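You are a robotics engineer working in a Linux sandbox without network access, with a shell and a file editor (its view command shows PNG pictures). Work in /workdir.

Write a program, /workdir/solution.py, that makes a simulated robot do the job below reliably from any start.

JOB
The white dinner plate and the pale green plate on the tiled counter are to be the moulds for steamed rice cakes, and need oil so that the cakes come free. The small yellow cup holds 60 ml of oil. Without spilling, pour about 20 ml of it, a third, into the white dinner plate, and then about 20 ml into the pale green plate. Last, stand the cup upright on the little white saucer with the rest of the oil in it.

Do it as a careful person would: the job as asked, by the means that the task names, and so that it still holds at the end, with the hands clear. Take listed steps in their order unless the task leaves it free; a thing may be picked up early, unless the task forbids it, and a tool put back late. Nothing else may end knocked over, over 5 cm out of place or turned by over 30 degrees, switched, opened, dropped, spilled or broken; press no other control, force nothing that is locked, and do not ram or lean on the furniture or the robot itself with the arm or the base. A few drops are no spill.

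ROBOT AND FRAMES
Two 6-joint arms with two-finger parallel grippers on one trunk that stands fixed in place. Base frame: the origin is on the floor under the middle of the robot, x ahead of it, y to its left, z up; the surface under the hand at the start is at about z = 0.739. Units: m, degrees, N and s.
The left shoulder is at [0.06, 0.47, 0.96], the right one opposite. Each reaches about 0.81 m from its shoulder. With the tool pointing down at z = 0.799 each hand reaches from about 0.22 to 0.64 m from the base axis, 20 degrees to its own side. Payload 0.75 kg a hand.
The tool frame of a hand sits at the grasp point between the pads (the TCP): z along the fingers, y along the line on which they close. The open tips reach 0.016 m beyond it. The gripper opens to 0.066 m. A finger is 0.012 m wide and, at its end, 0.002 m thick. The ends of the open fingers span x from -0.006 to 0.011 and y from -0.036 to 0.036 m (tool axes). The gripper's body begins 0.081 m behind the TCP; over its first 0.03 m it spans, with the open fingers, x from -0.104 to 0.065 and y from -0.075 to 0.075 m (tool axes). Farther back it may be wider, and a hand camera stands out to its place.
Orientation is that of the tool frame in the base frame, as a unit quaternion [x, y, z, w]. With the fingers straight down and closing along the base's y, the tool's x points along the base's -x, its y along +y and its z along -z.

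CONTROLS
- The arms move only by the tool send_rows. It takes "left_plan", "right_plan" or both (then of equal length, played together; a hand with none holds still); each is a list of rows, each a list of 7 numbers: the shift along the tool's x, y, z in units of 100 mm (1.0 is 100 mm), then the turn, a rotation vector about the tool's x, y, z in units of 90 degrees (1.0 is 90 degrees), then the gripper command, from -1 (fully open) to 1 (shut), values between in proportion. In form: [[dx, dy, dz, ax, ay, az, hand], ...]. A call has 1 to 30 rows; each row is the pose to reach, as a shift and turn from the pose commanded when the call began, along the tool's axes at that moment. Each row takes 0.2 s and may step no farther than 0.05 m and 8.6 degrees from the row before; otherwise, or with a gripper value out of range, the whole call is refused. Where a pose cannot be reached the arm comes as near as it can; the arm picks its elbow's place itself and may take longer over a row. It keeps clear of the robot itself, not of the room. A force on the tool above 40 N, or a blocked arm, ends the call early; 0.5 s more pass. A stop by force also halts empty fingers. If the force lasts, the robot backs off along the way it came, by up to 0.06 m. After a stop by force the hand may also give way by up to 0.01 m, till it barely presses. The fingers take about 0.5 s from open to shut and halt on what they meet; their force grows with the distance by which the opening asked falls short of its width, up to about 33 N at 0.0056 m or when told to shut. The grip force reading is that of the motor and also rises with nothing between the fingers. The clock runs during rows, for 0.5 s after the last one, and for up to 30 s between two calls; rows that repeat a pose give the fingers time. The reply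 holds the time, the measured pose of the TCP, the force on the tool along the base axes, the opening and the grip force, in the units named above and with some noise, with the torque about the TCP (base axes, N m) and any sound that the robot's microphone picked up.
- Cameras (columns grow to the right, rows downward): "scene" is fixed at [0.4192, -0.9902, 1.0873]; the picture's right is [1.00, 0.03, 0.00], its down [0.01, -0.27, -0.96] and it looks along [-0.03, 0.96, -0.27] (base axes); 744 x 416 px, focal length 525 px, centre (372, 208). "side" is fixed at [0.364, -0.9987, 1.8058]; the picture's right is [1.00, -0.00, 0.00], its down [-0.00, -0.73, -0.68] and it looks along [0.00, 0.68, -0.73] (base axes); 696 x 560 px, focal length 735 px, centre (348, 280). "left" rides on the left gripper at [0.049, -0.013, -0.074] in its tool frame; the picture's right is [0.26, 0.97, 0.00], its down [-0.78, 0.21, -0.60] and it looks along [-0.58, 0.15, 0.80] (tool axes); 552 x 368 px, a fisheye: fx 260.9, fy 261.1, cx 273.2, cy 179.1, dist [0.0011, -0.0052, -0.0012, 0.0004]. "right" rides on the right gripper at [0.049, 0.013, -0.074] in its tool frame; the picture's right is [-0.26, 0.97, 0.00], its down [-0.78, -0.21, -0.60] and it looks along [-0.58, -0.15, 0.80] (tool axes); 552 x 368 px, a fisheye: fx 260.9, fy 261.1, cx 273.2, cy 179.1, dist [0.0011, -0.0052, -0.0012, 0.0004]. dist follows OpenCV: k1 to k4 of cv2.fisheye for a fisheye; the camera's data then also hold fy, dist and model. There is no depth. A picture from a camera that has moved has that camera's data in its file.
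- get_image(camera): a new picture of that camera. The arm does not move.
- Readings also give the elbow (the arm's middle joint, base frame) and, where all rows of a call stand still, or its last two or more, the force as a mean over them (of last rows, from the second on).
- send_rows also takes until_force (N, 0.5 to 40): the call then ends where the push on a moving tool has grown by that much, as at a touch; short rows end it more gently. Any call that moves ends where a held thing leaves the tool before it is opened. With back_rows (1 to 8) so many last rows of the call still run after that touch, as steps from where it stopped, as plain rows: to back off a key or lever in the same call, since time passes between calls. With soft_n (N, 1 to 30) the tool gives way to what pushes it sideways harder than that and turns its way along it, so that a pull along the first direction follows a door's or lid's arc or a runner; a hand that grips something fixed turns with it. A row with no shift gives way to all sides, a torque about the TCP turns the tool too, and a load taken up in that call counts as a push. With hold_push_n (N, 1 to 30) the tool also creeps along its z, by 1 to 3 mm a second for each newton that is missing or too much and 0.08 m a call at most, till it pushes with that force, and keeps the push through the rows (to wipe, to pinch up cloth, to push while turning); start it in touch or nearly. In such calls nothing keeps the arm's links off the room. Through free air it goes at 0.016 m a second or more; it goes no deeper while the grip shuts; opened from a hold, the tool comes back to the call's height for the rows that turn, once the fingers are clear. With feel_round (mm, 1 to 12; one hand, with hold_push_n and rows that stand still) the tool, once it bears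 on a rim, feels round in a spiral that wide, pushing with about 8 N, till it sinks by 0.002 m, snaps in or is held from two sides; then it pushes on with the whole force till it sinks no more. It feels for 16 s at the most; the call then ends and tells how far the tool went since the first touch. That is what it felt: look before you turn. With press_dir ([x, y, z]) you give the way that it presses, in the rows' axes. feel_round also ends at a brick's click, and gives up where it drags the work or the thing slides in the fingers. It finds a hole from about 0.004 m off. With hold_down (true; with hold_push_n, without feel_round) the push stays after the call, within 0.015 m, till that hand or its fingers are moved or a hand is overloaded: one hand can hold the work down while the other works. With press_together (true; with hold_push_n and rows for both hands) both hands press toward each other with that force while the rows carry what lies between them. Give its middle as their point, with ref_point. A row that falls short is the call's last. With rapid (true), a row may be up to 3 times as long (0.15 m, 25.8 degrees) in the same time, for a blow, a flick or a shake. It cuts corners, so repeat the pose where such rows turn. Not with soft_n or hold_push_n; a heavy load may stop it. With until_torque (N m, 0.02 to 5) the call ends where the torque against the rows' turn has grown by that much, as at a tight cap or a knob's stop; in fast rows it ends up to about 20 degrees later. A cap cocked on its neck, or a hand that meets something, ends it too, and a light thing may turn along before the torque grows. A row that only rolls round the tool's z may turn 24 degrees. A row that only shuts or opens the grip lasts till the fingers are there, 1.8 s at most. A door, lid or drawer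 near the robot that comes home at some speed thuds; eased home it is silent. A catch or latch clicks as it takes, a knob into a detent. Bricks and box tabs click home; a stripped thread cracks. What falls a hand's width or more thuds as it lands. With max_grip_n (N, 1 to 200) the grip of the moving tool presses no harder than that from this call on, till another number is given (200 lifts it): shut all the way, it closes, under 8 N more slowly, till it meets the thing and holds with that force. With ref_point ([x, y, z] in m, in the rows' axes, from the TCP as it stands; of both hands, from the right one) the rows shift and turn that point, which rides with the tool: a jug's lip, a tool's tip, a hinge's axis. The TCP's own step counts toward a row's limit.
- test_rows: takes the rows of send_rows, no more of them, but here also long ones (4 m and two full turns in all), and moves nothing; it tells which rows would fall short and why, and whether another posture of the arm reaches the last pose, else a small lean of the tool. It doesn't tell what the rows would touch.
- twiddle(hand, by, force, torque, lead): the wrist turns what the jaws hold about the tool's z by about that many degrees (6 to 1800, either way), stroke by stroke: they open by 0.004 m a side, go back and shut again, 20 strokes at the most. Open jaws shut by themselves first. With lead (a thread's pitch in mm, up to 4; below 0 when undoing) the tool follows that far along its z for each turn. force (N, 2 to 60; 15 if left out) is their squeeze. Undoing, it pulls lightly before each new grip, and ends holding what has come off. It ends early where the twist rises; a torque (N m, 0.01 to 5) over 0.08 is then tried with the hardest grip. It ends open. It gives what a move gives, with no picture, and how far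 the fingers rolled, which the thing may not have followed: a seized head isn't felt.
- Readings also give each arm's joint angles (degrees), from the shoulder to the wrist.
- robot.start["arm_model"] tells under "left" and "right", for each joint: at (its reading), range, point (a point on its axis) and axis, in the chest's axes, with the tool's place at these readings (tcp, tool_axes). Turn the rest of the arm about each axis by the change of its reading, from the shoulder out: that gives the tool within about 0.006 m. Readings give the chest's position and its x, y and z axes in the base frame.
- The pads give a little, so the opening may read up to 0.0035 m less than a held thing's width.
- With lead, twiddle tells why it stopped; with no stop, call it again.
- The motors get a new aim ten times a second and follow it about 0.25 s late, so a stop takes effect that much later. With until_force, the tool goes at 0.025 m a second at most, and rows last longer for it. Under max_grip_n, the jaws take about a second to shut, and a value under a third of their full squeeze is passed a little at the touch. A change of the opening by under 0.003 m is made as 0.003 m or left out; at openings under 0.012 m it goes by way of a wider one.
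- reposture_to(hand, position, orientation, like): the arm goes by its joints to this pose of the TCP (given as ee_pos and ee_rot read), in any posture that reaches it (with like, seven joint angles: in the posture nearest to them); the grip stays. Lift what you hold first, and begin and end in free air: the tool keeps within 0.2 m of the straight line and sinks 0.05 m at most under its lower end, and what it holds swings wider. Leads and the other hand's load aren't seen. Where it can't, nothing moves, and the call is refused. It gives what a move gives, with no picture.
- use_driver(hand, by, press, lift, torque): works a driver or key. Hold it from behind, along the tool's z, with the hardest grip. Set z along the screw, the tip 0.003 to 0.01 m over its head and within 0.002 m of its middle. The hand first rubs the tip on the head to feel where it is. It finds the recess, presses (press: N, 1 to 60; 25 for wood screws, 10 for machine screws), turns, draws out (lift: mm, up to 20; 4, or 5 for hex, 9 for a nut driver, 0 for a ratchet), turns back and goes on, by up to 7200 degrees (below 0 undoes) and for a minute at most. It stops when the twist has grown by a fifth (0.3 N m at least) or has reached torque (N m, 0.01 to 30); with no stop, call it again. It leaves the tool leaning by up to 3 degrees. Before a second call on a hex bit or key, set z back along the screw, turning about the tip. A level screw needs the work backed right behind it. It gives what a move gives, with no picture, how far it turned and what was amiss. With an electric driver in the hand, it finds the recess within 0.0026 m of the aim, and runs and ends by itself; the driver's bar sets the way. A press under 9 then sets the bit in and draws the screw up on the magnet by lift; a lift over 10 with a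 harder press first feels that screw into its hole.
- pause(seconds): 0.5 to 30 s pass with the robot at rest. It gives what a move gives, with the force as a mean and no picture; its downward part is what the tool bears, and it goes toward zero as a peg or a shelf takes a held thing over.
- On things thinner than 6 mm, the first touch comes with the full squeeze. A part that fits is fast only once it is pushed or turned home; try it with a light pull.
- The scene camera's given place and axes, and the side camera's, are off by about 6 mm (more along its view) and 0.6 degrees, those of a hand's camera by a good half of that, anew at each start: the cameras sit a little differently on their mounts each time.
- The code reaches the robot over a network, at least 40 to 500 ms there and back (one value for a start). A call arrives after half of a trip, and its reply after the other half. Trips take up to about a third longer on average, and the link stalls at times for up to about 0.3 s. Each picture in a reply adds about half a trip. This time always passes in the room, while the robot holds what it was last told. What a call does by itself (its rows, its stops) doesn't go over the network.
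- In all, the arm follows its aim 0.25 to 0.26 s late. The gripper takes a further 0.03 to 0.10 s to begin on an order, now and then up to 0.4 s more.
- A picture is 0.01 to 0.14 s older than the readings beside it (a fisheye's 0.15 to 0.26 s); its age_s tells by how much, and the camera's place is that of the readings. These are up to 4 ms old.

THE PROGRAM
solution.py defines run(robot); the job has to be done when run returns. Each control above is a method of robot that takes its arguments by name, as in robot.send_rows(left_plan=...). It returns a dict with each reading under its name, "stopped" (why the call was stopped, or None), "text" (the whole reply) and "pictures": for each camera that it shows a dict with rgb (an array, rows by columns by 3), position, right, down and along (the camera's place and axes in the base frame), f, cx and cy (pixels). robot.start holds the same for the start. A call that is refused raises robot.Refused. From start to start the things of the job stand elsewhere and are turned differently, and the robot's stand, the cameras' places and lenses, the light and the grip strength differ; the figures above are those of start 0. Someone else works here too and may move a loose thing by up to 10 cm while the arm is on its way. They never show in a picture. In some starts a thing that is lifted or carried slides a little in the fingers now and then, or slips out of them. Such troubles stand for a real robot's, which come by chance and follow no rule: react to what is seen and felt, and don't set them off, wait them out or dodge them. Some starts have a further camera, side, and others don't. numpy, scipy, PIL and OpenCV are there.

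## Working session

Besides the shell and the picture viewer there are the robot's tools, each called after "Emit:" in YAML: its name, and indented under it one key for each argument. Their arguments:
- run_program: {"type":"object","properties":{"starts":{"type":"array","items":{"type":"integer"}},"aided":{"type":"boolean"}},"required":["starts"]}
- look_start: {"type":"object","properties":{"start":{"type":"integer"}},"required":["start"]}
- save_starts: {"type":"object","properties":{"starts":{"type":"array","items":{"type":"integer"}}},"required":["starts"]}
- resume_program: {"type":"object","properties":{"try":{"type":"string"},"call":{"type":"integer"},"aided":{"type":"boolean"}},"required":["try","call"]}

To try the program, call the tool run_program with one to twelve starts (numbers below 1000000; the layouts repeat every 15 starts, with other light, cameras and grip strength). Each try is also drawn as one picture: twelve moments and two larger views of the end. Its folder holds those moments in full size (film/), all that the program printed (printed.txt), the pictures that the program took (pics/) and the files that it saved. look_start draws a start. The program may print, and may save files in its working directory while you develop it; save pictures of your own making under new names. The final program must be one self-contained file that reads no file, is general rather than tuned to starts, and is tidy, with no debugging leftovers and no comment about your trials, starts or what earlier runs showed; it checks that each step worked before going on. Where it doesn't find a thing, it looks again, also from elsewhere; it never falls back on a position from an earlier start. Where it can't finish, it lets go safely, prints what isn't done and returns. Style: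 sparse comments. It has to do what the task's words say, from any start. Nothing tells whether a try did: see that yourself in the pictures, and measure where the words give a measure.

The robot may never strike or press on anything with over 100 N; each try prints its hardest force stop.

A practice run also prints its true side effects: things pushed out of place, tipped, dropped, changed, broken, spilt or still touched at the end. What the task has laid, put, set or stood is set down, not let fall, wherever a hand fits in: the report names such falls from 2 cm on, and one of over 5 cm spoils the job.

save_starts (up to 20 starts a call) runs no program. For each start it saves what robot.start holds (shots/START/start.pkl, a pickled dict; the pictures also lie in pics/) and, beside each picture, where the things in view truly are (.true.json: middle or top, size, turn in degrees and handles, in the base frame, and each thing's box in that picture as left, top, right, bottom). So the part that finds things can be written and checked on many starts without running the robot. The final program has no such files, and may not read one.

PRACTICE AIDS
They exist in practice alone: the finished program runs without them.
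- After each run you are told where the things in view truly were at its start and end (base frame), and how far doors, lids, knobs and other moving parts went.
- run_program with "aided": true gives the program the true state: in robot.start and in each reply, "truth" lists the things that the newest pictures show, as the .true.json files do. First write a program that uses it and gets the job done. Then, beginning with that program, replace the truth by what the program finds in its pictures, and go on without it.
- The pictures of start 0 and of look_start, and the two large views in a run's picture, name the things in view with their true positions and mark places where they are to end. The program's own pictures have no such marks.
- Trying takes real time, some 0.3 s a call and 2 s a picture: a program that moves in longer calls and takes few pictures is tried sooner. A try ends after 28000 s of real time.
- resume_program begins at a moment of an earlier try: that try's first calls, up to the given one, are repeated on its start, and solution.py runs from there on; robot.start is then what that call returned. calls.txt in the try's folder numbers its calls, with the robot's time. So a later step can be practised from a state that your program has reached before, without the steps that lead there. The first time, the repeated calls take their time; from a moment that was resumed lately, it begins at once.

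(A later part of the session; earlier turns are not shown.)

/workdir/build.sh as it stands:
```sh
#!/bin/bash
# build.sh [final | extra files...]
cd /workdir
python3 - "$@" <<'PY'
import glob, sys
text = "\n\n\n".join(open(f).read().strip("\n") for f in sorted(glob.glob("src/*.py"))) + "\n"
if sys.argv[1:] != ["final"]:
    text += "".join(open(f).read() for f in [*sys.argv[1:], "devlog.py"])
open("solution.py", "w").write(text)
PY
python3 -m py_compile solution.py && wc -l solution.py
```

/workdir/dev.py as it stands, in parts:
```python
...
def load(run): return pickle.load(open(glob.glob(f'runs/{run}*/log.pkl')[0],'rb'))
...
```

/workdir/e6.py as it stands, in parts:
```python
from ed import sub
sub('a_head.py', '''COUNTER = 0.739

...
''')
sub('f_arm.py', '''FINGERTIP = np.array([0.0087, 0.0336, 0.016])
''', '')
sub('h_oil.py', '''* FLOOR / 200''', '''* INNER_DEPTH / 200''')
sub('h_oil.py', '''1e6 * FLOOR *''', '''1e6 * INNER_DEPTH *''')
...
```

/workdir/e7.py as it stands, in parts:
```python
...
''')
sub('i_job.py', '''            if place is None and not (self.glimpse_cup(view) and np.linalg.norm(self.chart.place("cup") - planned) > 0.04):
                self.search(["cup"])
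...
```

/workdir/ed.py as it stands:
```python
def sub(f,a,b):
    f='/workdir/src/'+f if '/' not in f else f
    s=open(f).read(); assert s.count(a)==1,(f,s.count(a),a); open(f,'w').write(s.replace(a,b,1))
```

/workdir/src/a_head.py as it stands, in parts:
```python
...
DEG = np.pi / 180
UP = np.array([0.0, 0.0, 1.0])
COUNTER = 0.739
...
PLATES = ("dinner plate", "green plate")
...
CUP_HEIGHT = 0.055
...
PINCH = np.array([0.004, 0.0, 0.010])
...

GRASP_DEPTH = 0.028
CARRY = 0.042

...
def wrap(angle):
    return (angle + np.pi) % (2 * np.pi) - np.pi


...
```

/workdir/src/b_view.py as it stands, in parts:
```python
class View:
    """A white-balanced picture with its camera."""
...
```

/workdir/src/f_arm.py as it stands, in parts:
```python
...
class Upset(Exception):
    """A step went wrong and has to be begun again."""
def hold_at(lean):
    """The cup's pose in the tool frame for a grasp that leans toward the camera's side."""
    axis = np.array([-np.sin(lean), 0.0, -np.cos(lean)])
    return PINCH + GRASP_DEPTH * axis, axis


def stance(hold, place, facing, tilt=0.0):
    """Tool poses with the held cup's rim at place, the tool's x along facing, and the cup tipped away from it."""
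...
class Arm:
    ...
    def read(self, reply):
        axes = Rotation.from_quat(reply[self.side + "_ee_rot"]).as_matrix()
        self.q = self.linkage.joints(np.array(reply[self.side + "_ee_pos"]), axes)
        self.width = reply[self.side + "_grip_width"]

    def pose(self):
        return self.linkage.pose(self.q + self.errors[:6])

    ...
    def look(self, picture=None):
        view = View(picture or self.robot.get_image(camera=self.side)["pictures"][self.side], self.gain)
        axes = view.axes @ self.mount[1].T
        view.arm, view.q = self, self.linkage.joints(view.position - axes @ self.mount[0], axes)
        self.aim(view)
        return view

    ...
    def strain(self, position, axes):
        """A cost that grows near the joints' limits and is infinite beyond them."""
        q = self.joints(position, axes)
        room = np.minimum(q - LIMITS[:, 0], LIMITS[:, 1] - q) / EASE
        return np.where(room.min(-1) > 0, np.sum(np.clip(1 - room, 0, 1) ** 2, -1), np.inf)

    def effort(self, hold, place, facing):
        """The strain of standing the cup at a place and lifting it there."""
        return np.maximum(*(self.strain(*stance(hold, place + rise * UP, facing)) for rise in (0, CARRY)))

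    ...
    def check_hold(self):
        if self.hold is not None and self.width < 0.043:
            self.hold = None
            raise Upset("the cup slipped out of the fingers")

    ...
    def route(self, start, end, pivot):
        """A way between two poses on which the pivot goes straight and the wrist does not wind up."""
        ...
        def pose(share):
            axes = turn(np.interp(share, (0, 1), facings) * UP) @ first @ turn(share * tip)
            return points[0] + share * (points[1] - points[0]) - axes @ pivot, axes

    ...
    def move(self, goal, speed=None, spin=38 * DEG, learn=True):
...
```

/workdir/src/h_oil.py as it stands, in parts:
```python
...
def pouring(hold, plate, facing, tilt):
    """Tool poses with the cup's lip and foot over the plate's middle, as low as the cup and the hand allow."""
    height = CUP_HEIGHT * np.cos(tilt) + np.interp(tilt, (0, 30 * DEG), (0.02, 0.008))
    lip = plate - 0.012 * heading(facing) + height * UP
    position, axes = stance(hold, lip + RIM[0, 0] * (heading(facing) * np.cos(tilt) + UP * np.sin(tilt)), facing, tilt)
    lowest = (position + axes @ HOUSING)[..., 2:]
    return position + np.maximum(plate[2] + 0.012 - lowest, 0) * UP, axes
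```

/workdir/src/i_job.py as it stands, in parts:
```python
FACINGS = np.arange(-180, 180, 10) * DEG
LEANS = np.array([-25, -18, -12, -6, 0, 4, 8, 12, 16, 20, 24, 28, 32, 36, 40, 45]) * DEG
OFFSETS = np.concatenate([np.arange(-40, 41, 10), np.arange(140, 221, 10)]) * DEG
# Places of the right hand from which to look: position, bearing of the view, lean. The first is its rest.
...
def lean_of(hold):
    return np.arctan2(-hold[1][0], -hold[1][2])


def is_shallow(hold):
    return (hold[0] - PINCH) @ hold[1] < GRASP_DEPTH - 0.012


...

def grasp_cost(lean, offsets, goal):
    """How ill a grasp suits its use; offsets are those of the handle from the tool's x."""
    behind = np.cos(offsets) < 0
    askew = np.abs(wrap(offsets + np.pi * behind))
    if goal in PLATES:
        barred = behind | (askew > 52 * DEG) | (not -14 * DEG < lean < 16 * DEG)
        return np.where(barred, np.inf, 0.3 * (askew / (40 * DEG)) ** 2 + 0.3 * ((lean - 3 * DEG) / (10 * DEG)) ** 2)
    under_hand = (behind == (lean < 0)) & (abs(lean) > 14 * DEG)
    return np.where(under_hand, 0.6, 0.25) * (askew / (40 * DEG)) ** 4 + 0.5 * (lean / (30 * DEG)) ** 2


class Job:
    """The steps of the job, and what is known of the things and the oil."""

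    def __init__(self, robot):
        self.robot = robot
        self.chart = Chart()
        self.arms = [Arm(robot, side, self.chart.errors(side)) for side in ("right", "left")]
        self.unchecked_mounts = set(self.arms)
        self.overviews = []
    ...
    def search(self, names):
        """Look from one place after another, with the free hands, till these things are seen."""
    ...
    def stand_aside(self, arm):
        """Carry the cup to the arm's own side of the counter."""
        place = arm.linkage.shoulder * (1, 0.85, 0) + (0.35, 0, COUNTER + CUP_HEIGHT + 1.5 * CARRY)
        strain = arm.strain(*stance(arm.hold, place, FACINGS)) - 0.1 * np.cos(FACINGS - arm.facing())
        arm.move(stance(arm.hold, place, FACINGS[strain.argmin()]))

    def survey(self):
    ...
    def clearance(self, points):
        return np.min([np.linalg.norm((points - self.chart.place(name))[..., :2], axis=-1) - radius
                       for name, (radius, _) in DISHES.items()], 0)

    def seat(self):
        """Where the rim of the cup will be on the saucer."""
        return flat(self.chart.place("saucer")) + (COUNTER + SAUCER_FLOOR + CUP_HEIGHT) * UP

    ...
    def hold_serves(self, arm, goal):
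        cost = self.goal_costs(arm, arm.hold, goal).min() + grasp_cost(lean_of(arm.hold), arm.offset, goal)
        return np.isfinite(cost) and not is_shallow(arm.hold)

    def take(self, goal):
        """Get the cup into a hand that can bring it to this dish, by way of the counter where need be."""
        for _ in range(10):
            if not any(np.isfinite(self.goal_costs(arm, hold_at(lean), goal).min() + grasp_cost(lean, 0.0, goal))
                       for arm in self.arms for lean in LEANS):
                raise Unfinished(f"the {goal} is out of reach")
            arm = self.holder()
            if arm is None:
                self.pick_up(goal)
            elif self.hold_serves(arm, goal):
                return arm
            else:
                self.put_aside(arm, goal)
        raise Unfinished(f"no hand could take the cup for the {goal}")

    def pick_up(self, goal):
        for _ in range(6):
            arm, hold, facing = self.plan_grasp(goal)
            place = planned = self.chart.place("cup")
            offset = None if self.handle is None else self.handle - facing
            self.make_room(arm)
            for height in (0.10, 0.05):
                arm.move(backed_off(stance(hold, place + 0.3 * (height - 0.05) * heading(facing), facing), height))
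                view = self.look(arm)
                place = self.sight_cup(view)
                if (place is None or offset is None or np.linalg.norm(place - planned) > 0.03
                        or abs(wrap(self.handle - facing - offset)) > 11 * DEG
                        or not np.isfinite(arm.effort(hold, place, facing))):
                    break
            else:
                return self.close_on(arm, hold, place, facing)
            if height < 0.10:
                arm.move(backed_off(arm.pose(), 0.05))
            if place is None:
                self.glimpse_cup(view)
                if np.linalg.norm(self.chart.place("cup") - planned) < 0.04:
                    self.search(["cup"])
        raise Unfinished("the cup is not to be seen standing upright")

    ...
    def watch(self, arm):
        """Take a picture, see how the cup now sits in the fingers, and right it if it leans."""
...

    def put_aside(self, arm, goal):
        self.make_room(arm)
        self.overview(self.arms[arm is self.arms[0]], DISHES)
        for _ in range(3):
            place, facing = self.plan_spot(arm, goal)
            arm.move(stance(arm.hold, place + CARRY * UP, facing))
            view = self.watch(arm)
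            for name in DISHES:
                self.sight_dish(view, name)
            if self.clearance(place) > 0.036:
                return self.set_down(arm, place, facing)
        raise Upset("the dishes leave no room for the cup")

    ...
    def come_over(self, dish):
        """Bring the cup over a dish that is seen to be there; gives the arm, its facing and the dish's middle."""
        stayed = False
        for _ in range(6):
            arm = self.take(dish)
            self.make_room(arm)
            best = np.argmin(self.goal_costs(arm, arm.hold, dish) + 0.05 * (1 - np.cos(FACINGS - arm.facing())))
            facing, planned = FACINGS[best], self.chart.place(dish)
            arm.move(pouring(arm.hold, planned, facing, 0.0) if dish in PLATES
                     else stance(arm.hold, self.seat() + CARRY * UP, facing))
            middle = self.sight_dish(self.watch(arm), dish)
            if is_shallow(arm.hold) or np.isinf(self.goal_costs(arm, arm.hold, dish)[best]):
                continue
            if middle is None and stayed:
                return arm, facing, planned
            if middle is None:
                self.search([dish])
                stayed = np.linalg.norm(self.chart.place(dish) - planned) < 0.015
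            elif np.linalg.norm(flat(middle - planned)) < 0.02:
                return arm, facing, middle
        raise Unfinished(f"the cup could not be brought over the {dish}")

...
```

Emit:
run_program:
  starts: [15,18,19,23,25,26,31,44,61,62,63,67]
  aided: true

```text
start 15: the program ran to its end; ended at 682 s after 355 calls; force stops 0; side effects: something was spilt; picture: runs/021_start15/film.png
truly, at the start (base frame, m): small cup middle [0.337, -0.14, 0.767], turned 101.0 degrees; dinner plate middle [0.422, -0.357, 0.749], turned 127.0 degrees; cake plate middle [0.422, 0.204, 0.75], turned -81.0 degrees; dipping saucer middle [0.608, -0.127, 0.75], turned -36.0 degrees; plastic colander middle [0.666, 0.17, 0.774], turned -90.0 degrees; steel dipper middle [0.752, -0.188, 1.262], turned 0.0 degrees; bag of garlic middle [0.689, 0.272, 1.16], turned -90.0 degrees; hand towel middle [0.762, -0.281, 1.187], its own corners [[0.739, -0.235, 1.139], [0.756, -0.346, 1.051], [0.766, -0.278, 1.367], [0.781, -0.236, 1.13]], 19% lying open
truly, at the end (base frame, m): small cup middle [0.328, -0.123, 0.767], turned 124.0 degrees; dinner plate middle [0.422, -0.357, 0.749], turned 127.0 degrees; cake plate middle [0.422, 0.204, 0.75], turned -81.0 degrees; dipping saucer middle [0.608, -0.127, 0.75], turned -36.0 degrees; rice bowl middle [0.562, 0.425, 0.765], turned -60.0 degrees; bag of garlic middle [0.689, 0.272, 1.16], turned -90.0 degrees; infrared hob dial middle [0.41, 0.649, 0.769], turned to 0.0 degrees (shut 0.0, open 180.0); seasoning tub middle [0.62, 0.395, 1.331], turned -90.0 degrees; glass pot lid middle [0.695, 0.478, 0.843], turned -90.0 degrees; dish rag middle [0.692, -0.372, 0.763], its own corners [[0.717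, -0.283, 0.742], [0.711, -0.419, 0.742], [0.731, -0.432, 0.844], [0.581, -0.3, 0.743]], 43% lying open; small steel pot middle [0.695, 0.478, 0.78], turned -55.0 degrees; plastic colander middle [0.666, 0.17, 0.774], turned -90.0 degrees
truly, parts that move: kitchen tap spout turns from -45 (shut) to 25 (open) degrees: 0 at the start, 0 to 0 on the way, 0 at the end; infrared hob dial turns from 0 (shut) to 180 (open) degrees: 0 at the start, 0 to 0 on the way, 0 at the end
29 ['2E slid 23 tilt 2 dw 1.7 lost 0.0', '7B slid 34 tilt 18 dw 1.9 lost 0.7', '8C slid 28 tilt 17 dw 1.4 lost 1.3', '9E OUT tilt 0 lost 0.4', '18B slid 18 tilt 0 dw 1.3 lost -0.0', '25C slid 23 tilt 0 dw 1.6 lost 0.2', '26E slid 28 tilt 0 dw 1.9 lost -0.2']
poured {'dinner plate': 0.0, 'green plate': 0.0} left None t 681.4 real 2869 ["!! send_rows {'stopped': 'stopped in row 6 (right hand): the held thing left th", "EXC follow Upset('the cup slipped out of the fingers')"]

start 18: the program ran to its end; ended at 349 s after 234 calls; force stops 0; side effects: spilled 6 ml or g; something was spilt; picture: runs/021_start18/film.png
truly, at the start (base frame, m): small cup middle [0.398, 0.016, 0.767], turned -11.0 degrees; dinner plate middle [0.448, -0.342, 0.749], turned 66.0 degrees; cake plate middle [0.451, 0.213, 0.75], turned 9.0 degrees; dipping saucer middle [0.621, -0.14, 0.75], turned -78.0 degrees; dish rag middle [0.692, -0.372, 0.763], its own corners [[0.717, -0.283, 0.742], [0.711, -0.419, 0.742], [0.731, -0.432, 0.844], [0.581, -0.3, 0.743]], 43% lying open; steel dipper middle [0.752, -0.188, 1.262], turned 0.0 degrees; hand towel middle [0.762, -0.281, 1.187], its own corners [[0.739, -0.235, 1.139], [0.756, -0.346, 1.051], [0.766, -0.278, 1.367], [0.781, -0.236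, 1.13]], 19% lying open; plastic colander middle [0.666, 0.17, 0.774], turned -90.0 degrees; bag of garlic middle [0.689, 0.272, 1.16], turned -90.0 degrees; round serving tray middle [0.77, -0.577, 0.99], turned -90.0 degrees; kitchen tap spout middle [0.686, -0.66, 0.976], turned to 0.0 degrees (shut -45.0, open 25.0)
truly, at the end (base frame, m): small cup middle [0.403, -0.003, 0.767], turned -14.0 degrees; dinner plate middle [0.448, -0.342, 0.749], turned 66.0 degrees; cake plate middle [0.451, 0.213, 0.75], turned 9.0 degrees; dipping saucer middle [0.621, -0.14, 0.75], turned -78.0 degrees; plastic colander middle [0.666, 0.17, 0.774], turned -90.0 degrees; dish rag middle [0.692, -0.372, 0.763], its own corners [[0.717, -0.283, 0.742], [0.711, -0.419, 0.742], [0.731, -0.432, 0.844], [0.581, -0.3, 0.743]], 43% lying open; hand towel middle [0.762, -0.281, 1.187], its own corners [[0.739, -0.235, 1.139], [0.756, -0.346, 1.051], [0.766, -0.278, 1.367], [0.781, -0.236, 1.13]], 19% lying open; kitchen tap spout middle [0.686, -0.66, 0.976], turned to 0.0 degrees (shut -45.0, open 25.0); steel dipper middle [0.752, -0.188, 1.262], turned 0.0 degrees
truly, parts that move: kitchen tap spout turns from -45 (shut) to 25 (open) degrees: 0 at the start, 0 to 0 on the way, 0 at the end; infrared hob dial turns from 0 (shut) to 180 (open) degrees: 0 at the start, 0 to 0 on the way, 0 at the end
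23 ['13C slid 35 tilt 19 dw 2.0 lost 1.9', '22E slid 22 tilt 23 dw 2.4 lost 3.6']
poured {'dinner plate': 0.0, 'green plate': 0.0} left None t 348.3 real 1688 []

start 19: the program ran to its end; ended at 548 s after 281 calls; force stops 0; side effects: none; picture: runs/021_start19/film.png
truly, at the start (base frame, m): small cup middle [0.368, 0.082, 0.767], turned 162.0 degrees; dinner plate middle [0.408, -0.206, 0.749], turned -171.0 degrees; cake plate middle [0.418, 0.266, 0.75], turned 27.0 degrees; dipping saucer middle [0.515, 0.011, 0.75], turned 16.0 degrees; steel dipper middle [0.752, -0.088, 1.262], turned 0.0 degrees
truly, at the end (base frame, m): small cup middle [0.37, 0.079, 0.767], turned 162.0 degrees; dinner plate middle [0.408, -0.206, 0.749], turned -171.0 degrees; cake plate middle [0.418, 0.266, 0.75], turned 27.0 degrees; dipping saucer middle [0.515, 0.011, 0.75], turned 16.0 degrees; plastic colander middle [0.666, 0.27, 0.774], turned -90.0 degrees; kitchen tap spout middle [0.686, -0.56, 0.976], turned to 0.0 degrees (shut -45.0, open 25.0); kitchen tap lever middle [0.679, -0.527, 0.788], turned to 0.0 degrees (shut 0.0, open 50.0); round serving tray middle [0.77, -0.477, 0.99], turned -90.0 degrees; dish rag middle [0.692, -0.272, 0.763], its own corners [[0.717, -0.183, 0.742], [0.711, -0.319, 0.742], [0.731, -0.332, 0.844], [0.581, -0.2, 0.743]], 43% lying open
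truly, parts that move: kitchen tap spout turns from -45 (shut) to 25 (open) degrees: 0 at the start, 0 to 0 on the way, 0 at the end; kitchen tap lever turns from 0 (shut) to 50 (open) degrees: 0 at the start, 0 to 0 on the way, 0 at the end
29 ['16E slid 31 tilt 0 dw 2.0 lost 0.0']
poured {'dinner plate': 0.0, 'green plate': 0.0} left None t 547.3 real 2058 []

start 23: the program ran to its end; ended at 487 s after 284 calls; force stops 0; side effects: spilled 9 ml or g; something was spilt; picture: runs/021_start23/film.png
truly, at the start (base frame, m): small cup middle [0.409, -0.042, 0.767], turned 118.0 degrees; dinner plate middle [0.423, -0.271, 0.749], turned 59.0 degrees; cake plate middle [0.367, 0.127, 0.75], turned 83.0 degrees; dipping saucer middle [0.58, -0.016, 0.75], turned -153.0 degrees; plastic colander middle [0.666, 0.27, 0.774], turned -90.0 degrees
truly, at the end (base frame, m): small cup middle [0.402, -0.012, 0.767], turned 122.0 degrees; dinner plate middle [0.423, -0.271, 0.749], turned 59.0 degrees; cake plate middle [0.367, 0.127, 0.75], turned 83.0 degrees; dipping saucer middle [0.58, -0.016, 0.75], turned -153.0 degrees; bag of garlic middle [0.689, 0.372, 1.16], turned -90.0 degrees; rice bowl middle [0.562, 0.525, 0.765], turned -60.0 degrees; dish rag middle [0.692, -0.271, 0.763], its own corners [[0.717, -0.183, 0.742], [0.711, -0.319, 0.742], [0.732, -0.331, 0.844], [0.581, -0.2, 0.743]], 43% lying open; plastic colander middle [0.666, 0.27, 0.774], turned -90.0 degrees; glass pot lid middle [0.695, 0.578, 0.843], turned -90.0 degrees; hand towel middle [0.766, 0.185, 1.158], its own corners [[0.751, 0.25, 1.059], [0.764, 0.118, 1.107], [0.775, 0.128, 1.069], [0.785, 0.246, 1.107]], 17% lying open
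truly, parts that move: kitchen tap spout turns from -45 (shut) to 25 (open) degrees: 0 at the start, 0 to 0 on the way, 0 at the end; kitchen tap lever turns from 0 (shut) to 50 (open) degrees: 0 at the start, 0 to 0 on the way, 0 at the end
26 ['1E slid 25 tilt 5 dw 2.3 lost -0.3', '25B slid 34 tilt 28 dw 1.5 lost 8.5']
poured {'dinner plate': 0.0, 'green plate': 0.0} left None t 485.5 real 2397 []

start 25: the program ran to its end; ended at 244 s after 143 calls; force stops 0; side effects: spilled 6 ml or g; something was spilt; picture: runs/021_start25/film.png
truly, at the start (base frame, m): small cup middle [0.418, 0.035, 0.767], turned -17.0 degrees; dinner plate middle [0.407, -0.204, 0.749], turned -26.0 degrees; cake plate middle [0.418, 0.261, 0.75], turned 167.0 degrees; dipping saucer middle [0.587, 0.091, 0.75], turned 84.0 degrees; bag of garlic middle [0.689, 0.422, 1.16], turned -90.0 degrees; hand towel middle [0.766, 0.235, 1.158], its own corners [[0.751, 0.3, 1.059], [0.764, 0.168, 1.107], [0.775, 0.178, 1.069], [0.785, 0.296, 1.107]], 17% lying open; plastic colander middle [0.666, 0.32, 0.774], turned -90.0 degrees
truly, at the end (base frame, m): small cup middle [0.454, -0.006, 0.767], turned -51.0 degrees; dinner plate middle [0.407, -0.204, 0.749], turned -26.0 degrees; cake plate middle [0.418, 0.261, 0.75], turned 167.0 degrees; dipping saucer middle [0.587, 0.091, 0.75], turned 84.0 degrees; dish rag middle [0.692, -0.221, 0.763], its own corners [[0.717, -0.133, 0.742], [0.711, -0.269, 0.742], [0.732, -0.281, 0.844], [0.581, -0.15, 0.743]], 43% lying open; kitchen tap spout middle [0.686, -0.51, 0.976], turned to 0.0 degrees (shut -45.0, open 25.0); plastic colander middle [0.666, 0.32, 0.774], turned -90.0 degrees; kitchen tap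 lever middle [0.679, -0.477, 0.788], turned to 0.0 degrees (shut 0.0, open 50.0); round serving tray middle [0.77, -0.427, 0.99], turned -90.0 degrees
truly, parts that move: kitchen tap spout turns from -45 (shut) to 25 (open) degrees: 0 at the start, 0 to 0 on the way, 0 at the end; kitchen tap lever turns from 0 (shut) to 50 (open) degrees: 0 at the start, 0 to 0 on the way, 0 at the end
12 ['0B slid 29 tilt 15 dw 2.0 lost 1.1', '11C OUT tilt 0 lost 5.9']
poured {'dinner plate': 0.0, 'green plate': 0.0} left None t 241.9 real 1195 ["!! send_rows {'stopped': 'stopped in row 5 (left hand): the held thing left the", "EXC follow Upset('the cup slipped out of the fingers')"]

start 26: the program ran to its end; ended at 275 s after 186 calls; force stops 1, the hardest at 40 N; side effects: none; picture: runs/021_start26/film.png
truly, at the start (base frame, m): small cup middle [0.446, -0.022, 0.767], turned -98.0 degrees; dinner plate middle [0.421, -0.263, 0.749], turned 77.0 degrees; cake plate middle [0.393, 0.226, 0.75], turned 143.0 degrees; dipping saucer middle [0.612, -0.154, 0.75], turned 91.0 degrees; bag of garlic middle [0.689, 0.322, 1.16], turned -90.0 degrees; steel dipper middle [0.752, -0.138, 1.262], turned 0.0 degrees; plastic colander middle [0.666, 0.22, 0.774], turned -90.0 degrees; hand towel middle [0.766, 0.135, 1.158], its own corners [[0.751, 0.199, 1.059], [0.764, 0.067, 1.107], [0.775, 0.078, 1.069], [0.785, 0.195, 1.107]], 17% lying open
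truly, at the end (base frame, m): small cup middle [0.468, -0.015, 0.767], turned -96.0 degrees; dinner plate middle [0.421, -0.263, 0.749], turned 77.0 degrees; cake plate middle [0.393, 0.226, 0.75], turned 143.0 degrees; dipping saucer middle [0.612, -0.154, 0.75], turned 91.0 degrees; plastic colander middle [0.666, 0.22, 0.774], turned -90.0 degrees; kitchen tap spout middle [0.686, -0.61, 0.976], turned to 0.0 degrees (shut -45.0, open 25.0); dish rag middle [0.692, -0.322, 0.763], its own corners [[0.717, -0.233, 0.742], [0.711, -0.369, 0.742], [0.731, -0.382, 0.844], [0.581, -0.25, 0.743]], 43% lying open; round serving tray middle [0.77, -0.527, 0.99], turned -90.0 degrees; hand towel middle [0.766, 0.135, 1.158], its own corners [[0.751, 0.199, 1.059], [0.764, 0.067, 1.107], [0.775, 0.078, 1.069], [0.785, 0.195, 1.107]], 17% lying open; bag of garlic middle [0.689, 0.322, 1.16], turned -90.0 degrees; kitchen tap lever middle [0.679, -0.577, 0.788], turned to 0.0 degrees (shut 0.0, open 50.0); hand towel middle [0.762, -0.231, 1.187], its own corners [[0.739, -0.185, 1.139], [0.756, -0.296, 1.051], [0.766, -0.228, 1.367], [0.781, -0.186, 1.13]], 19% lying open
truly, parts that move: kitchen tap spout turns from -45 (shut) to 25 (open) degrees: 0 at the start, 0 to 0 on the way, 0 at the end; kitchen tap lever turns from 0 (shut) to 50 (open) degrees: 0 at the start, 0 to 0 on the way, 0 at the end; infrared hob dial turns from 0 (shut) to 180 (open) degrees: 0 at the start, 0 to 0 on the way, 0 at the end
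17 ['9E OUT tilt 0 lost 0.4', '10B slid 28 tilt 3 dw 1.8 lost 0.1', '16C the left arm was stopped (stopped in row 2 (left hand): the force on the tool passed its limit at 40 N (the readings are from after the stop); the commanded pose is now the measured one) tilt 0', '17E reach']
poured {'dinner plate': 0.0, 'green plate': 0.0} left None t 274.5 real 1218 ["!! send_rows {'stopped': 'stopped in row 6 (right hand): the held thing left th", "EXC follow Upset('the cup slipped out of the fingers')", "!! send_rows {'stopped': 'stopped in row 2 (left hand): the force on the tool p", "EXC follow Upset('the left arm was stopped (stopped in row 2 (left hand): the f", "!! send_rows {'stops so far': '1, the hardest at 40 N'}"]

start 31: the program ran to its end; ended at 311 s after 213 calls; force stops 0; side effects: spilled 4 ml or g; something was spilt; picture: runs/021_start31/film.png
truly, at the start (base frame, m): small cup middle [0.367, -0.011, 0.767], turned 139.0 degrees; dinner plate middle [0.442, -0.218, 0.749], turned 14.0 degrees; cake plate middle [0.423, 0.245, 0.75], turned -64.0 degrees; dipping saucer middle [0.507, 0.002, 0.75], turned -48.0 degrees; bag of garlic middle [0.689, 0.372, 1.16], turned -90.0 degrees; plastic colander middle [0.666, 0.27, 0.774], turned -90.0 degrees; hand towel middle [0.766, 0.185, 1.158], its own corners [[0.751, 0.249, 1.059], [0.764, 0.117, 1.107], [0.775, 0.128, 1.069], [0.785, 0.245, 1.107]], 17% lying open
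truly, at the end (base frame, m): small cup middle [0.358, -0.005, 0.767], turned 147.0 degrees; dinner plate middle [0.442, -0.218, 0.749], turned 14.0 degrees; cake plate middle [0.423, 0.245, 0.75], turned -64.0 degrees; dipping saucer middle [0.507, 0.002, 0.75], turned -48.0 degrees; bag of garlic middle [0.689, 0.372, 1.16], turned -90.0 degrees; rice bowl middle [0.562, 0.525, 0.765], turned -60.0 degrees; plastic colander middle [0.666, 0.27, 0.774], turned -90.0 degrees; dish rag middle [0.692, -0.272, 0.763], its own corners [[0.717, -0.183, 0.742], [0.711, -0.319, 0.742], [0.731, -0.332, 0.844], [0.581, -0.2, 0.743]], 43% lying open; glass pot lid middle [0.695, 0.578, 0.843], turned -90.0 degrees; hand towel middle [0.766, 0.185, 1.158], its own corners [[0.751, 0.249, 1.059], [0.764, 0.117, 1.107], [0.775, 0.128, 1.069], [0.785, 0.245, 1.107]], 17% lying open
truly, parts that move: kitchen tap spout turns from -45 (shut) to 25 (open) degrees: 0 at the start, 0 to 0 on the way, 0 at the end; kitchen tap lever turns from 0 (shut) to 50 (open) degrees: 0 at the start, 0 to 0 on the way, 0 at the end
20 ['12B slid 30 tilt 19 dw 1.7 lost 2.1', '19C slid 31 tilt 11 dw 1.7 lost 1.9']
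poured {'dinner plate': 0.0, 'green plate': 0.0} left None t 310.6 real 1610 []

start 44: the program ran to its end; ended at 537 s after 293 calls; force stops 0; side effects: none; picture: runs/021_start44/film.png
truly, at the start (base frame, m): small cup middle [0.438, 0.083, 0.767], turned 70.0 degrees; dinner plate middle [0.445, -0.232, 0.749], turned 31.0 degrees; cake plate middle [0.422, 0.25, 0.75], turned 92.0 degrees; dipping saucer middle [0.54, 0.054, 0.75], turned 8.0 degrees; bag of garlic middle [0.689, 0.372, 1.16], turned -90.0 degrees
truly, at the end (base frame, m): small cup middle [0.443, 0.055, 0.767], turned 71.0 degrees; dinner plate middle [0.445, -0.232, 0.749], turned 31.0 degrees; cake plate middle [0.422, 0.25, 0.75], turned 92.0 degrees; dipping saucer middle [0.54, 0.054, 0.75], turned 8.0 degrees; plastic colander middle [0.666, 0.27, 0.774], turned -90.0 degrees; kitchen tap spout middle [0.686, -0.56, 0.976], turned to 0.0 degrees (shut -45.0, open 25.0); dish rag middle [0.692, -0.271, 0.763], its own corners [[0.717, -0.183, 0.742], [0.711, -0.319, 0.742], [0.732, -0.331, 0.844], [0.581, -0.2, 0.743]], 43% lying open; round serving tray middle [0.77, -0.477, 0.99], turned -90.0 degrees; kitchen tap lever middle [0.679, -0.527, 0.788], turned to 0.0 degrees (shut 0.0, open 50.0)
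truly, parts that move: kitchen tap spout turns from -45 (shut) to 25 (open) degrees: 0 at the start, 0 to 0 on the way, 0 at the end; kitchen tap lever turns from 0 (shut) to 50 (open) degrees: 0 at the start, 0 to 0 on the way, 0 at the end
29 ['11E slid 15 tilt 1 dw 1.1 lost 0.2']
poured {'dinner plate': 0.0, 'green plate': 0.0} left None t 536.4 real 2178 []

start 61: the program ran to its end; ended at 523 s after 309 calls; force stops 0; side effects: none; picture: runs/021_start61/film.png
truly, at the start (base frame, m): small cup middle [0.367, -0.011, 0.767], turned 139.0 degrees; dinner plate middle [0.442, -0.218, 0.749], turned 14.0 degrees; cake plate middle [0.423, 0.245, 0.75], turned -64.0 degrees; dipping saucer middle [0.507, 0.002, 0.75], turned -48.0 degrees; dish rag middle [0.692, -0.272, 0.763], its own corners [[0.717, -0.183, 0.742], [0.711, -0.319, 0.742], [0.731, -0.332, 0.844], [0.581, -0.2, 0.743]], 43% lying open; steel dipper middle [0.752, -0.088, 1.262], turned 0.0 degrees; plastic colander middle [0.666, 0.27, 0.774], turned -90.0 degrees; hand towel middle [0.762, -0.181, 1.187], its own corners [[0.739, -0.135, 1.139], [0.756, -0.246, 1.051], [0.766, -0.178, 1.367], [0.782, -0.136, 1.13]], 19% lying open; bag of garlic middle [0.689, 0.372, 1.16], turned -90.0 degrees
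truly, at the end (base frame, m): small cup middle [0.389, -0.011, 0.767], turned 141.0 degrees; dinner plate middle [0.442, -0.218, 0.749], turned 14.0 degrees; cake plate middle [0.423, 0.245, 0.75], turned -64.0 degrees; dipping saucer middle [0.507, 0.002, 0.75], turned -48.0 degrees; bag of garlic middle [0.689, 0.372, 1.16], turned -90.0 degrees; rice bowl middle [0.562, 0.525, 0.765], turned -60.0 degrees; plastic colander middle [0.666, 0.27, 0.774], turned -90.0 degrees; dish rag middle [0.692, -0.272, 0.763], its own corners [[0.717, -0.183, 0.742], [0.711, -0.319, 0.742], [0.731, -0.332, 0.844], [0.581, -0.2, 0.743]], 43% lying open; seasoning tub middle [0.62, 0.495, 1.331], turned -90.0 degrees; glass pot lid middle [0.695, 0.578, 0.843], turned -90.0 degrees; hand towel middle [0.766, 0.185, 1.158], its own corners [[0.751, 0.249, 1.059], [0.764, 0.117, 1.107], [0.775, 0.128, 1.069], [0.785, 0.245, 1.107]], 17% lying open; tub lid middle [0.62, 0.495, 1.371], turned -90.0 degrees
truly, parts that move: kitchen tap spout turns from -45 (shut) to 25 (open) degrees: 0 at the start, 0 to 0 on the way, 0 at the end; kitchen tap lever turns from 0 (shut) to 50 (open) degrees: 0 at the start, 0 to 0 on the way, 0 at the end
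29 ['3C slid 33 tilt 6 dw 1.8 lost 0.1', '7E slid 30 tilt 3 dw 1.8 lost -0.1']
poured {'dinner plate': 0.0, 'green plate': 0.0} left None t 523.3 real 2244 []

start 62: the program ran to its end; ended at 455 s after 313 calls; force stops 0; side effects: none; picture: runs/021_start62/film.png
truly, at the start (base frame, m): small cup middle [0.353, 0.077, 0.767], turned 161.0 degrees; dinner plate middle [0.409, -0.139, 0.749], turned -173.0 degrees; cake plate middle [0.393, 0.28, 0.75], turned -117.0 degrees; dipping saucer middle [0.613, 0.052, 0.75], turned 10.0 degrees
truly, at the end (base frame, m): small cup middle [0.373, 0.062, 0.767], turned 158.0 degrees; dinner plate middle [0.409, -0.139, 0.749], turned -173.0 degrees; cake plate middle [0.393, 0.28, 0.75], turned -117.0 degrees; dipping saucer middle [0.613, 0.052, 0.75], turned 10.0 degrees; kitchen tap spout middle [0.686, -0.51, 0.976], turned to 0.0 degrees (shut -45.0, open 25.0); plastic colander middle [0.666, 0.32, 0.774], turned -90.0 degrees; kitchen tap lever middle [0.679, -0.477, 0.788], turned to 0.0 degrees (shut 0.0, open 50.0); round serving tray middle [0.77, -0.427, 0.99], turned -90.0 degrees; dish rag middle [0.692, -0.221, 0.763], its own corners [[0.717, -0.133, 0.742], [0.711, -0.269, 0.742], [0.732, -0.281, 0.844], [0.581, -0.15, 0.743]], 43% lying open
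truly, parts that move: kitchen tap spout turns from -45 (shut) to 25 (open) degrees: 0 at the start, 0 to 0 on the way, 0 at the end; kitchen tap lever turns from 0 (shut) to 50 (open) degrees: 0 at the start, 0 to 0 on the way, 0 at the end
29 ['16B slid 26 tilt 10 dw 1.6 lost -0.0', '22C slid 17 tilt 0 dw 1.3 lost 0.2', '29E slid 34 tilt 3 dw 2.2', '29E OUT tilt 0']
poured {'dinner plate': 0.0, 'green plate': 0.0} left None t 455.2 real 2028 ["!! send_rows {'stopped': 'stopped in row 5 (left hand): the held thing left the", "EXC follow Upset('the cup slipped out of the fingers')"]

start 63: the program ran to its end; ended at 488 s after 312 calls; force stops 0; side effects: spilled 9 ml or g; something was spilt; picture: runs/021_start63/film.png
truly, at the start (base frame, m): small cup middle [0.398, 0.016, 0.767], turned -11.0 degrees; dinner plate middle [0.448, -0.342, 0.749], turned 66.0 degrees; cake plate middle [0.451, 0.213, 0.75], turned 9.0 degrees; dipping saucer middle [0.621, -0.14, 0.75], turned -78.0 degrees; bag of garlic middle [0.689, 0.272, 1.16], turned -90.0 degrees; plastic colander middle [0.666, 0.17, 0.774], turned -90.0 degrees; steel dipper middle [0.752, -0.188, 1.262], turned 0.0 degrees
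truly, at the end (base frame, m): small cup middle [0.422, -0.001, 0.767], turned -16.0 degrees; dinner plate middle [0.448, -0.342, 0.749], turned 66.0 degrees; cake plate middle [0.451, 0.213, 0.75], turned 9.0 degrees; dipping saucer middle [0.621, -0.14, 0.75], turned -78.0 degrees; plastic colander middle [0.666, 0.17, 0.774], turned -90.0 degrees; dish rag middle [0.692, -0.371, 0.763], its own corners [[0.717, -0.283, 0.742], [0.711, -0.419, 0.742], [0.732, -0.431, 0.844], [0.581, -0.3, 0.743]], 43% lying open; hand towel middle [0.762, -0.281, 1.187], its own corners [[0.739, -0.235, 1.139], [0.756, -0.346, 1.051], [0.766, -0.278, 1.367], [0.782, -0.236, 1.13]], 19% lying open; kitchen tap spout middle [0.686, -0.66, 0.976], turned to 0.0 degrees (shut -45.0, open 25.0); steel dipper middle [0.752, -0.188, 1.262], turned 0.0 degrees
truly, parts that move: kitchen tap spout turns from -45 (shut) to 25 (open) degrees: 0 at the start, 0 to 0 on the way, 0 at the end; infrared hob dial turns from 0 (shut) to 180 (open) degrees: 0 at the start, 0 to 0 on the way, 0 at the end
28 ['20E slid 5 tilt 5 dw 1.0 lost 0.7', '27B slid 34 tilt 26 dw 1.9 lost 7.5']
poured {'dinner plate': 0.0, 'green plate': 0.0} left None t 486.2 real 2229 []

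start 67: the program ran to its end; ended at 46 s after 27 calls; force stops 0; side effects: none; picture: runs/021_start67/film.png
truly, at the start (base frame, m): small cup middle [0.418, -0.025, 0.767], turned 64.0 degrees; dinner plate middle [0.436, -0.226, 0.749], turned 153.0 degrees; cake plate middle [0.435, 0.277, 0.75], turned -160.0 degrees; dipping saucer middle [0.538, 0.0, 0.75], turned -36.0 degrees; plastic colander middle [0.666, 0.27, 0.774], turned -90.0 degrees; bag of garlic middle [0.689, 0.372, 1.16], turned -90.0 degrees; dish rag middle [0.692, -0.272, 0.763], its own corners [[0.717, -0.183, 0.742], [0.711, -0.319, 0.742], [0.731, -0.332, 0.844], [0.581, -0.2, 0.743]], 43% lying open; steel dipper middle [0.752, -0.088, 1.262], turned 0.0 degrees; hand towel middle [0.766, 0.185, 1.158], its own corners [[0.751, 0.249, 1.059], [0.764, 0.117, 1.107], [0.775, 0.128, 1.069], [0.785, 0.245, 1.107]], 17% lying open; hand towel middle [0.762, -0.181, 1.187], its own corners [[0.739, -0.135, 1.139], [0.756, -0.246, 1.051], [0.766, -0.178, 1.367], [0.782, -0.136, 1.13]], 19% lying open
truly, at the end (base frame, m): small cup middle [0.419, -0.03, 0.767], turned 60.0 degrees; dinner plate middle [0.436, -0.226, 0.749], turned 153.0 degrees; cake plate middle [0.435, 0.277, 0.75], turned -160.0 degrees; dipping saucer middle [0.538, 0.0, 0.75], turned -36.0 degrees; bag of garlic middle [0.689, 0.372, 1.16], turned -90.0 degrees; rice bowl middle [0.562, 0.525, 0.765], turned -60.0 degrees; dish rag middle [0.692, -0.272, 0.763], its own corners [[0.717, -0.183, 0.742], [0.711, -0.319, 0.742], [0.731, -0.332, 0.844], [0.581, -0.2, 0.743]], 43% lying open; plastic colander middle [0.666, 0.27, 0.774], turned -90.0 degrees; seasoning tub middle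 [0.62, 0.495, 1.331], turned -90.0 degrees; glass pot lid middle [0.695, 0.578, 0.843], turned -90.0 degrees; steel dipper middle [0.752, -0.088, 1.262], turned 0.0 degrees; hand towel middle [0.766, 0.185, 1.158], its own corners [[0.751, 0.249, 1.059], [0.764, 0.117, 1.107], [0.775, 0.128, 1.069], [0.785, 0.245, 1.107]], 17% lying open
truly, parts that move: kitchen tap lever turns from 0 (shut) to 50 (open) degrees: 0 at the start, 0 to 0 on the way, 0 at the end; kitchen tap spout turns from -45 (shut) to 25 (open) degrees: 0 at the start, 0 to 0 on the way, 0 at the end
1 ['0E slid 29 tilt 13 dw 1.9', '1B reach']
poured {'dinner plate': 0.0, 'green plate': 0.0} left None t 46.3 real 270 []
```

```bash
cd /workdir && cat > t51.py <<'EOF'
import re,glob,pickle,numpy as np
errs=[]; 
for d in glob.glob('runs/02[01]_*')+glob.glob('runs/013_*'):
    yaw=None
    for l in open(d+'/trace.txt'):
        m=re.search(r' pic \d+ \w+ (\w+) \(\[.*\], (-?[\d.]+),',l)
        if m: mode,yaw=m.group(1),float(m.group(2))
        m=re.search(r'cup True handle (-?\d+)',l)
        if m and mode in('pick_up','run'): errs.append((int(m.group(1))-yaw+180)%360-180)
errs=np.array(errs); print('handle err n',len(errs),'pct',np.percentile(errs,[0,2,16,50,84,98,100]))
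g=[]
for d in glob.glob('runs/01[378]_*')+glob.glob('runs/020_*'):
    ref=None;w=None;mx=0
    for l in open(d+'/trace.txt'):
        if ' move ' in l:
            w=float(l.split()[-1])
            if ref and .044<w<.054: g.append((round((w-ref)*1e3,1),d[5:],l.split()[0]))
        if ' pic ' in l and 'watch' in l: ref=w
        if 'SET DOWN' in l or 'CLOSE ON' in l or 'EXC' in l: ref=None
print(sorted(g)[-6:], sorted(g)[:2], len(g))
EOF
python3 t51.py; grep -n -B5 -A1 'force on the tool' runs/021_start26/trace.txt | head -8 | cut -c1-170; grep -B12 'CYCLE 22' runs/021_start18/trace.txt | grep -v move | cut -c1-140 | tail -4; grep -h 'CYCLE 14' runs/021_start18/trace.txt | cut -c1-140
```

```text
handle err n 161 pct [-5. -3. -2.  0.  2.  3.  4.]
[(0.0, '020_start67', '61'), (0.0, '020_start67', '63'), (0.0, '020_start67', '71'), (0.0, '020_start67', '92'), (0.1, '013_start22', '29'), (0.3, '017_start47', '42')] [(-0.9, '017_start36', '53'), (-0.7, '013_start20', '28')] 515
199-176  258.0   move left n=2 to [474.0 18.0 771.0] err [-0.7 -0.9 1.5] [-0.1 0.1 0.3] q [-45.0 16.0 30.0 -11.0 68.0 -125.0] lead [0.2 0.2 1.1 0.2 -0.6 0.5] w 0.0655
200-179  263.4   move left n=6 to [474.0 20.0 801.0] err [-0.2 -0.2 -1.3] [0.3 0.4 0.1] q [-45.0 18.0 28.0 -11.0 73.0 -125.0] lead [0.1 3.5 1.4 0.2 -1.2 0.2] w 0.0484
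201-179  263.4 CYCLE 15 C slid 1 w 0.0484 0.0484 (0.796, 0, -96.0)
202-180  265.4   move left n=7 to [474.0 20.0 775.0] err [-0.1 -0.8 -1.0] [0.0 0.1 -0.2] q [-45.0 16.0 29.0 -11.0 69.0 -125.0] lead [0.2 0.3 1.8 -0.2 -1.2 0.2] w 0.0484
203-181  267.1   move left n=6 to [474.0 20.0 766.0] err [-0.1 -1.2 3.9] [-0.2 0.0 -0.2] q [-45.0 16.0 30.0 -11.0 68.0 -124.0] lead [0.2 -0.4 1.4 0.0 -1.2 0.0] w 0.0484
204:184  271.3 !! send_rows {'stopped': 'stopped in row 2 (left hand): the force on the tool passed its limit at 40 N (the readings are from after the stop); the commande
205:184  271.3 EXC follow Upset('the left arm was stopped (stopped in row 2 (left hand): the force on the tool passed its limit at 40 N (the readings are from after the s
206-185  272.5 !! send_rows {'stops so far': '1, the hardest at 40 N'}
198  297.9 CYCLE 20 E slid -1 w 0.048 0.048 (0.8, 0, -20.0)
206  310.7 CYCLE 21 E slid 1 w 0.048 0.048 (0.798, 0, -21.0)
216  325.9 CYCLE 22 E slid 22 w 0.048 0.0504 (0.781, 23, -23.0)
148  221.5 CYCLE 14 E slid 0 w 0.048 0.048 (0.797, 0, -19.0)
```

```bash
cd /workdir && rm -rf src_old3 && cp -r src src_old3 && python3 - <<'EOF'
import pickle
L=pickle.load(open('runs/020_start61/log.pkl','rb'))
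print([k for k in next(e for e in L if e.get('name')=='get_image')['reply']])
EOF
cat > e8.py <<'EOF'
from ed import sub
sub('a_head.py', 'GRASP_DEPTH = 0.028\nCARRY = 0.042', 'GRASP_DEPTH = 0.032\nCARRY = 0.034')
sub('f_arm.py', 'return PINCH + GRASP_DEPTH * axis, axis', 'return PINCH + (GRASP_DEPTH - 0.007 * abs(axis[0])) * axis, axis')
sub('f_arm.py', '''        view = View(picture or self.robot.get_image(camera=self.side)["pictures"][self.side], self.gain)
''', '''        if picture is None:
            reply = self.robot.get_image(camera=self.side)
            picture = reply["pictures"][self.side]
            self.read(reply)
            self.check_hold()
        view = View(picture, self.gain)
''')
sub('h_oil.py', '(0.02, 0.008)', '(0.014, 0.008)')
sub('i_job.py', 'OFFSETS = np.concatenate([np.arange(-40, 41, 10), np.arange(140, 221, 10)]) * DEG',
    'OFFSETS = np.array([-55, -50, -45, -35, -20, 0, 20, 35, 45, 50, 55, 130, 140, 155, 180, 205, 220, 230]) * DEG')
sub('i_job.py', '< GRASP_DEPTH - 0.012', '< 0.6 * GRASP_DEPTH')
s = open('src/i_job.py').read()
a, b = s.index('def grasp_cost('), s.index('class Job:')
s = s[:a] + '''def use_cost(lean, offsets, goal):
    """How ill a hold suits its use; offsets are those of the handle from the tool's x."""
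    if goal not in PLATES:
        return 0.5 * (lean / (30 * DEG)) ** 2
    barred = (np.abs(wrap(offsets)) > 137 * DEG) | (not -14 * DEG < lean < 16 * DEG)
    return np.where(barred, np.inf, 0.3 * ((lean - 3 * DEG) / (10 * DEG)) ** 2)


def grasp_cost(lean, offsets, goal):
    """A pinch close beside the handle is best: the cup is then balanced on it and stays upright if it slides."""
    behind = np.cos(offsets) < 0
    askew = np.abs(wrap(offsets + np.pi * behind))
    widest = np.where(behind, 51, 56) * DEG - 0.6 * np.maximum(np.where(behind, -lean, lean), 0)
    imbalance = np.minimum((5.5 - askew / (10 * DEG)) ** 2, 5) * (0.1 if goal == "saucer" else 1)
    return np.where(askew < widest, imbalance, np.inf) + use_cost(lean, offsets, goal)


''' + s[b:]
open('src/i_job.py', 'w').write(s)
sub('i_job.py', '+ grasp_cost(lean_of(arm.hold), arm.offset, goal)', '+ use_cost(lean_of(arm.hold), arm.offset, goal)')
sub('i_job.py', '+ grasp_cost(lean, 0.0, goal))', '+ use_cost(lean, 0.0, goal))')
sub('i_job.py', '''                if (place is None or offset is None or np.linalg.norm(place - planned) > 0.03
                        or abs(wrap(self.handle - facing - offset)) > 11 * DEG
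                        or not np.isfinite(arm.effort(hold, place, facing))):
                    break
''', '''                if (place is None or offset is None or np.linalg.norm(place - planned) > 0.03
                        or abs(wrap(self.handle - facing - offset)) > 11 * DEG):
                    break
                facing = self.handle - offset
                if not np.isfinite(arm.effort(hold, place, facing)):
                    break
''')
sub('i_job.py', '''COUNTER + CUP_HEIGHT + 1.5 * CARRY)''', '''COUNTER + CUP_HEIGHT + 1.2 * CARRY)''')
sub('i_job.py', '''        arm.move(stance(arm.hold, place, FACINGS[strain.argmin()]))
''', '''        self.carry(arm, stance(arm.hold, place, FACINGS[strain.argmin()]))
''')
sub('i_job.py', '''            arm.move(stance(arm.hold, place + CARRY * UP, facing))
            view = self.watch(arm)
''', '''            self.carry(arm, stance(arm.hold, place + CARRY * UP, facing))
            view = self.watch(arm)
''')
sub('i_job.py', '''            arm.move(pouring(arm.hold, planned, facing, 0.0) if dish in PLATES
                     else stance(arm.hold, self.seat() + CARRY * UP, facing))
''', '''            self.carry(arm, pouring(arm.hold, planned, facing, 0.0) if dish in PLATES
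                       else stance(arm.hold, self.seat() + (CARRY - 0.005) * UP, facing))
''')
sub('i_job.py', '''    def put_aside(self, arm, goal):
''', '''    def carry(self, arm, goal):
        """Carry the cup to a pose, making sure before each dish on the way that it has not slid down."""
        position, axes = arm.pose()
        lack = COUNTER + CUP_HEIGHT + CARRY - (position + axes @ arm.hold[0])[2]
        if lack > 0.005:
            arm.move((position + lack * UP, axes))
        width = arm.width
        poses = list(map(arm.route(arm.pose(), goal, arm.hold[0])[0], np.linspace(0, 1, 50)))
        places = np.array([position + axes @ arm.hold[0] for position, axes in poses])
        near = self.clearance(places) < 0.04
        for last_clear in np.flatnonzero(near[1:] & ~near[:-1]):
            if np.linalg.norm(places[last_clear] - places[0]) > 0.025:
                arm.move(poses[last_clear])
            # The cup is wider toward its rim.
            if arm.width > width + 0.0007:
                raise Upset("the cup slid in the fingers")
        arm.move(goal)

    def put_aside(self, arm, goal):
''')
EOF
python3 e8.py && ./build.sh final && timeout 560 python3 fake.py 2>&1 | tail -18 | sed 's/ c0.0//g; s/grasp/g/g; s/set(0\.[0-9]*,-*0\.[0-9]*/s(/g' | cut -c1-200
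```

```text
['stopped', 'taken', 'truth']
1369 solution.py
0 g(r l0 o-55) pour(r f-80) s() g(l l0 o-55) pour(l f10) s() g(r l24 o130) s() | rows 525 calls 70 bend 34 jump 13 cpu 1.7  
1 g(r l0 o-55) pour(r f-70) s() g(l l0 o-55) pour(l f20) s() g(l l24 o130) s() | rows 505 calls 69 bend 36 jump 12 cpu 1.8  
2 g(r l-12 o55 c1.6) pour(r f0) s() g(l l0 o-55) pour(l f90) s() g(l l40 o-130) s( c0.1) | rows 534 calls 69 bend 22 jump 14 cpu 1.3  
3 g(r l8 o130) pour(r f-70) s() g(l l0 o-55) pour(l f70) s() g(r l24 o130) s() | rows 515 calls 70 bend 35 jump 10 cpu 1.8  
4 g(l l0 o-55) s() g(r l0 o55) pour(r f-10) s() g(l l0 o55) pour(l f20) s() g(l l24 o-130) s() | rows 655 calls 87 bend 34 jump 13 cpu 2.4  
5 g(r l12 o-130 c0.2) pour(r f-80) s() g(l l0 o-55) pour(l f90) s() g(l l16 o-130) s() | rows 485 calls 69 bend 46 jump 11 cpu 1.8  
6 g(l l16 o45 c0.2) s() g(r l0 o55 c0.1) pour(r f-20) s( c0.1) g(l l12 o-130 c0.3) pour(l f90) s() g(l l40 o130) s( c0.2) | rows 640 calls 87 bend 21 jump 14 cpu 1.7  
7 g(r l0 o-55) pour(r f-20) s() g(l l0 o55) pour(l f20) s() g(r l32 o-130) s() | rows 569 calls 70 bend 32 jump 13 cpu 2.1  
8 g(r l0 o-55) pour(r f-80) s() g(l l8 o130 c0.1) pour(l f70) s( c0.1) g(r l36 o130) s( c0.1) | rows 513 calls 70 bend 28 jump 14 cpu 1.3  
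9 g(r l-12 o-55 c0.8) pour(r f0) s() g(l l0 o55) pour(l f30) s() g(l l20 o-130) s() | rows 573 calls 68 bend 29 jump 14 cpu 2.0  
10 g(r l12 o130 c0.3) pour(r f-90) s() g(l l0 o-55) pour(l f70) s() g(l l24 o130) s() | rows 504 calls 69 bend 42 jump 11 cpu 1.6  
11 g(r l8 o50 c0.8) pour(r f-80) s() g(l l0 o-55) pour(l f10) s() g(r l20 o130) s() | rows 509 calls 70 bend 32 jump 14 cpu 1.7  
12 g(r l12 o-45 c0.9) pour(r f-80) s() g(l l0 o-55) pour(l f10) s() g(r l32 o130) s() | rows 544 calls 70 bend 32 jump 14 cpu 1.5  
13 g(r l8 o130 c0.1) pour(r f-60) s() g(l l0 o-55) pour(l f70) s() g(l l28 o-130) s() | rows 487 calls 69 bend 29 jump 13 cpu 1.3  
14 g(l l0 o55) s() g(r l0 o-55) pour(r f-20) s() g(l l0 o55) pour(l f20) s() g(l l20 o-130) s() | rows 682 calls 87 bend 36 jump 12 cpu 2.3  
```

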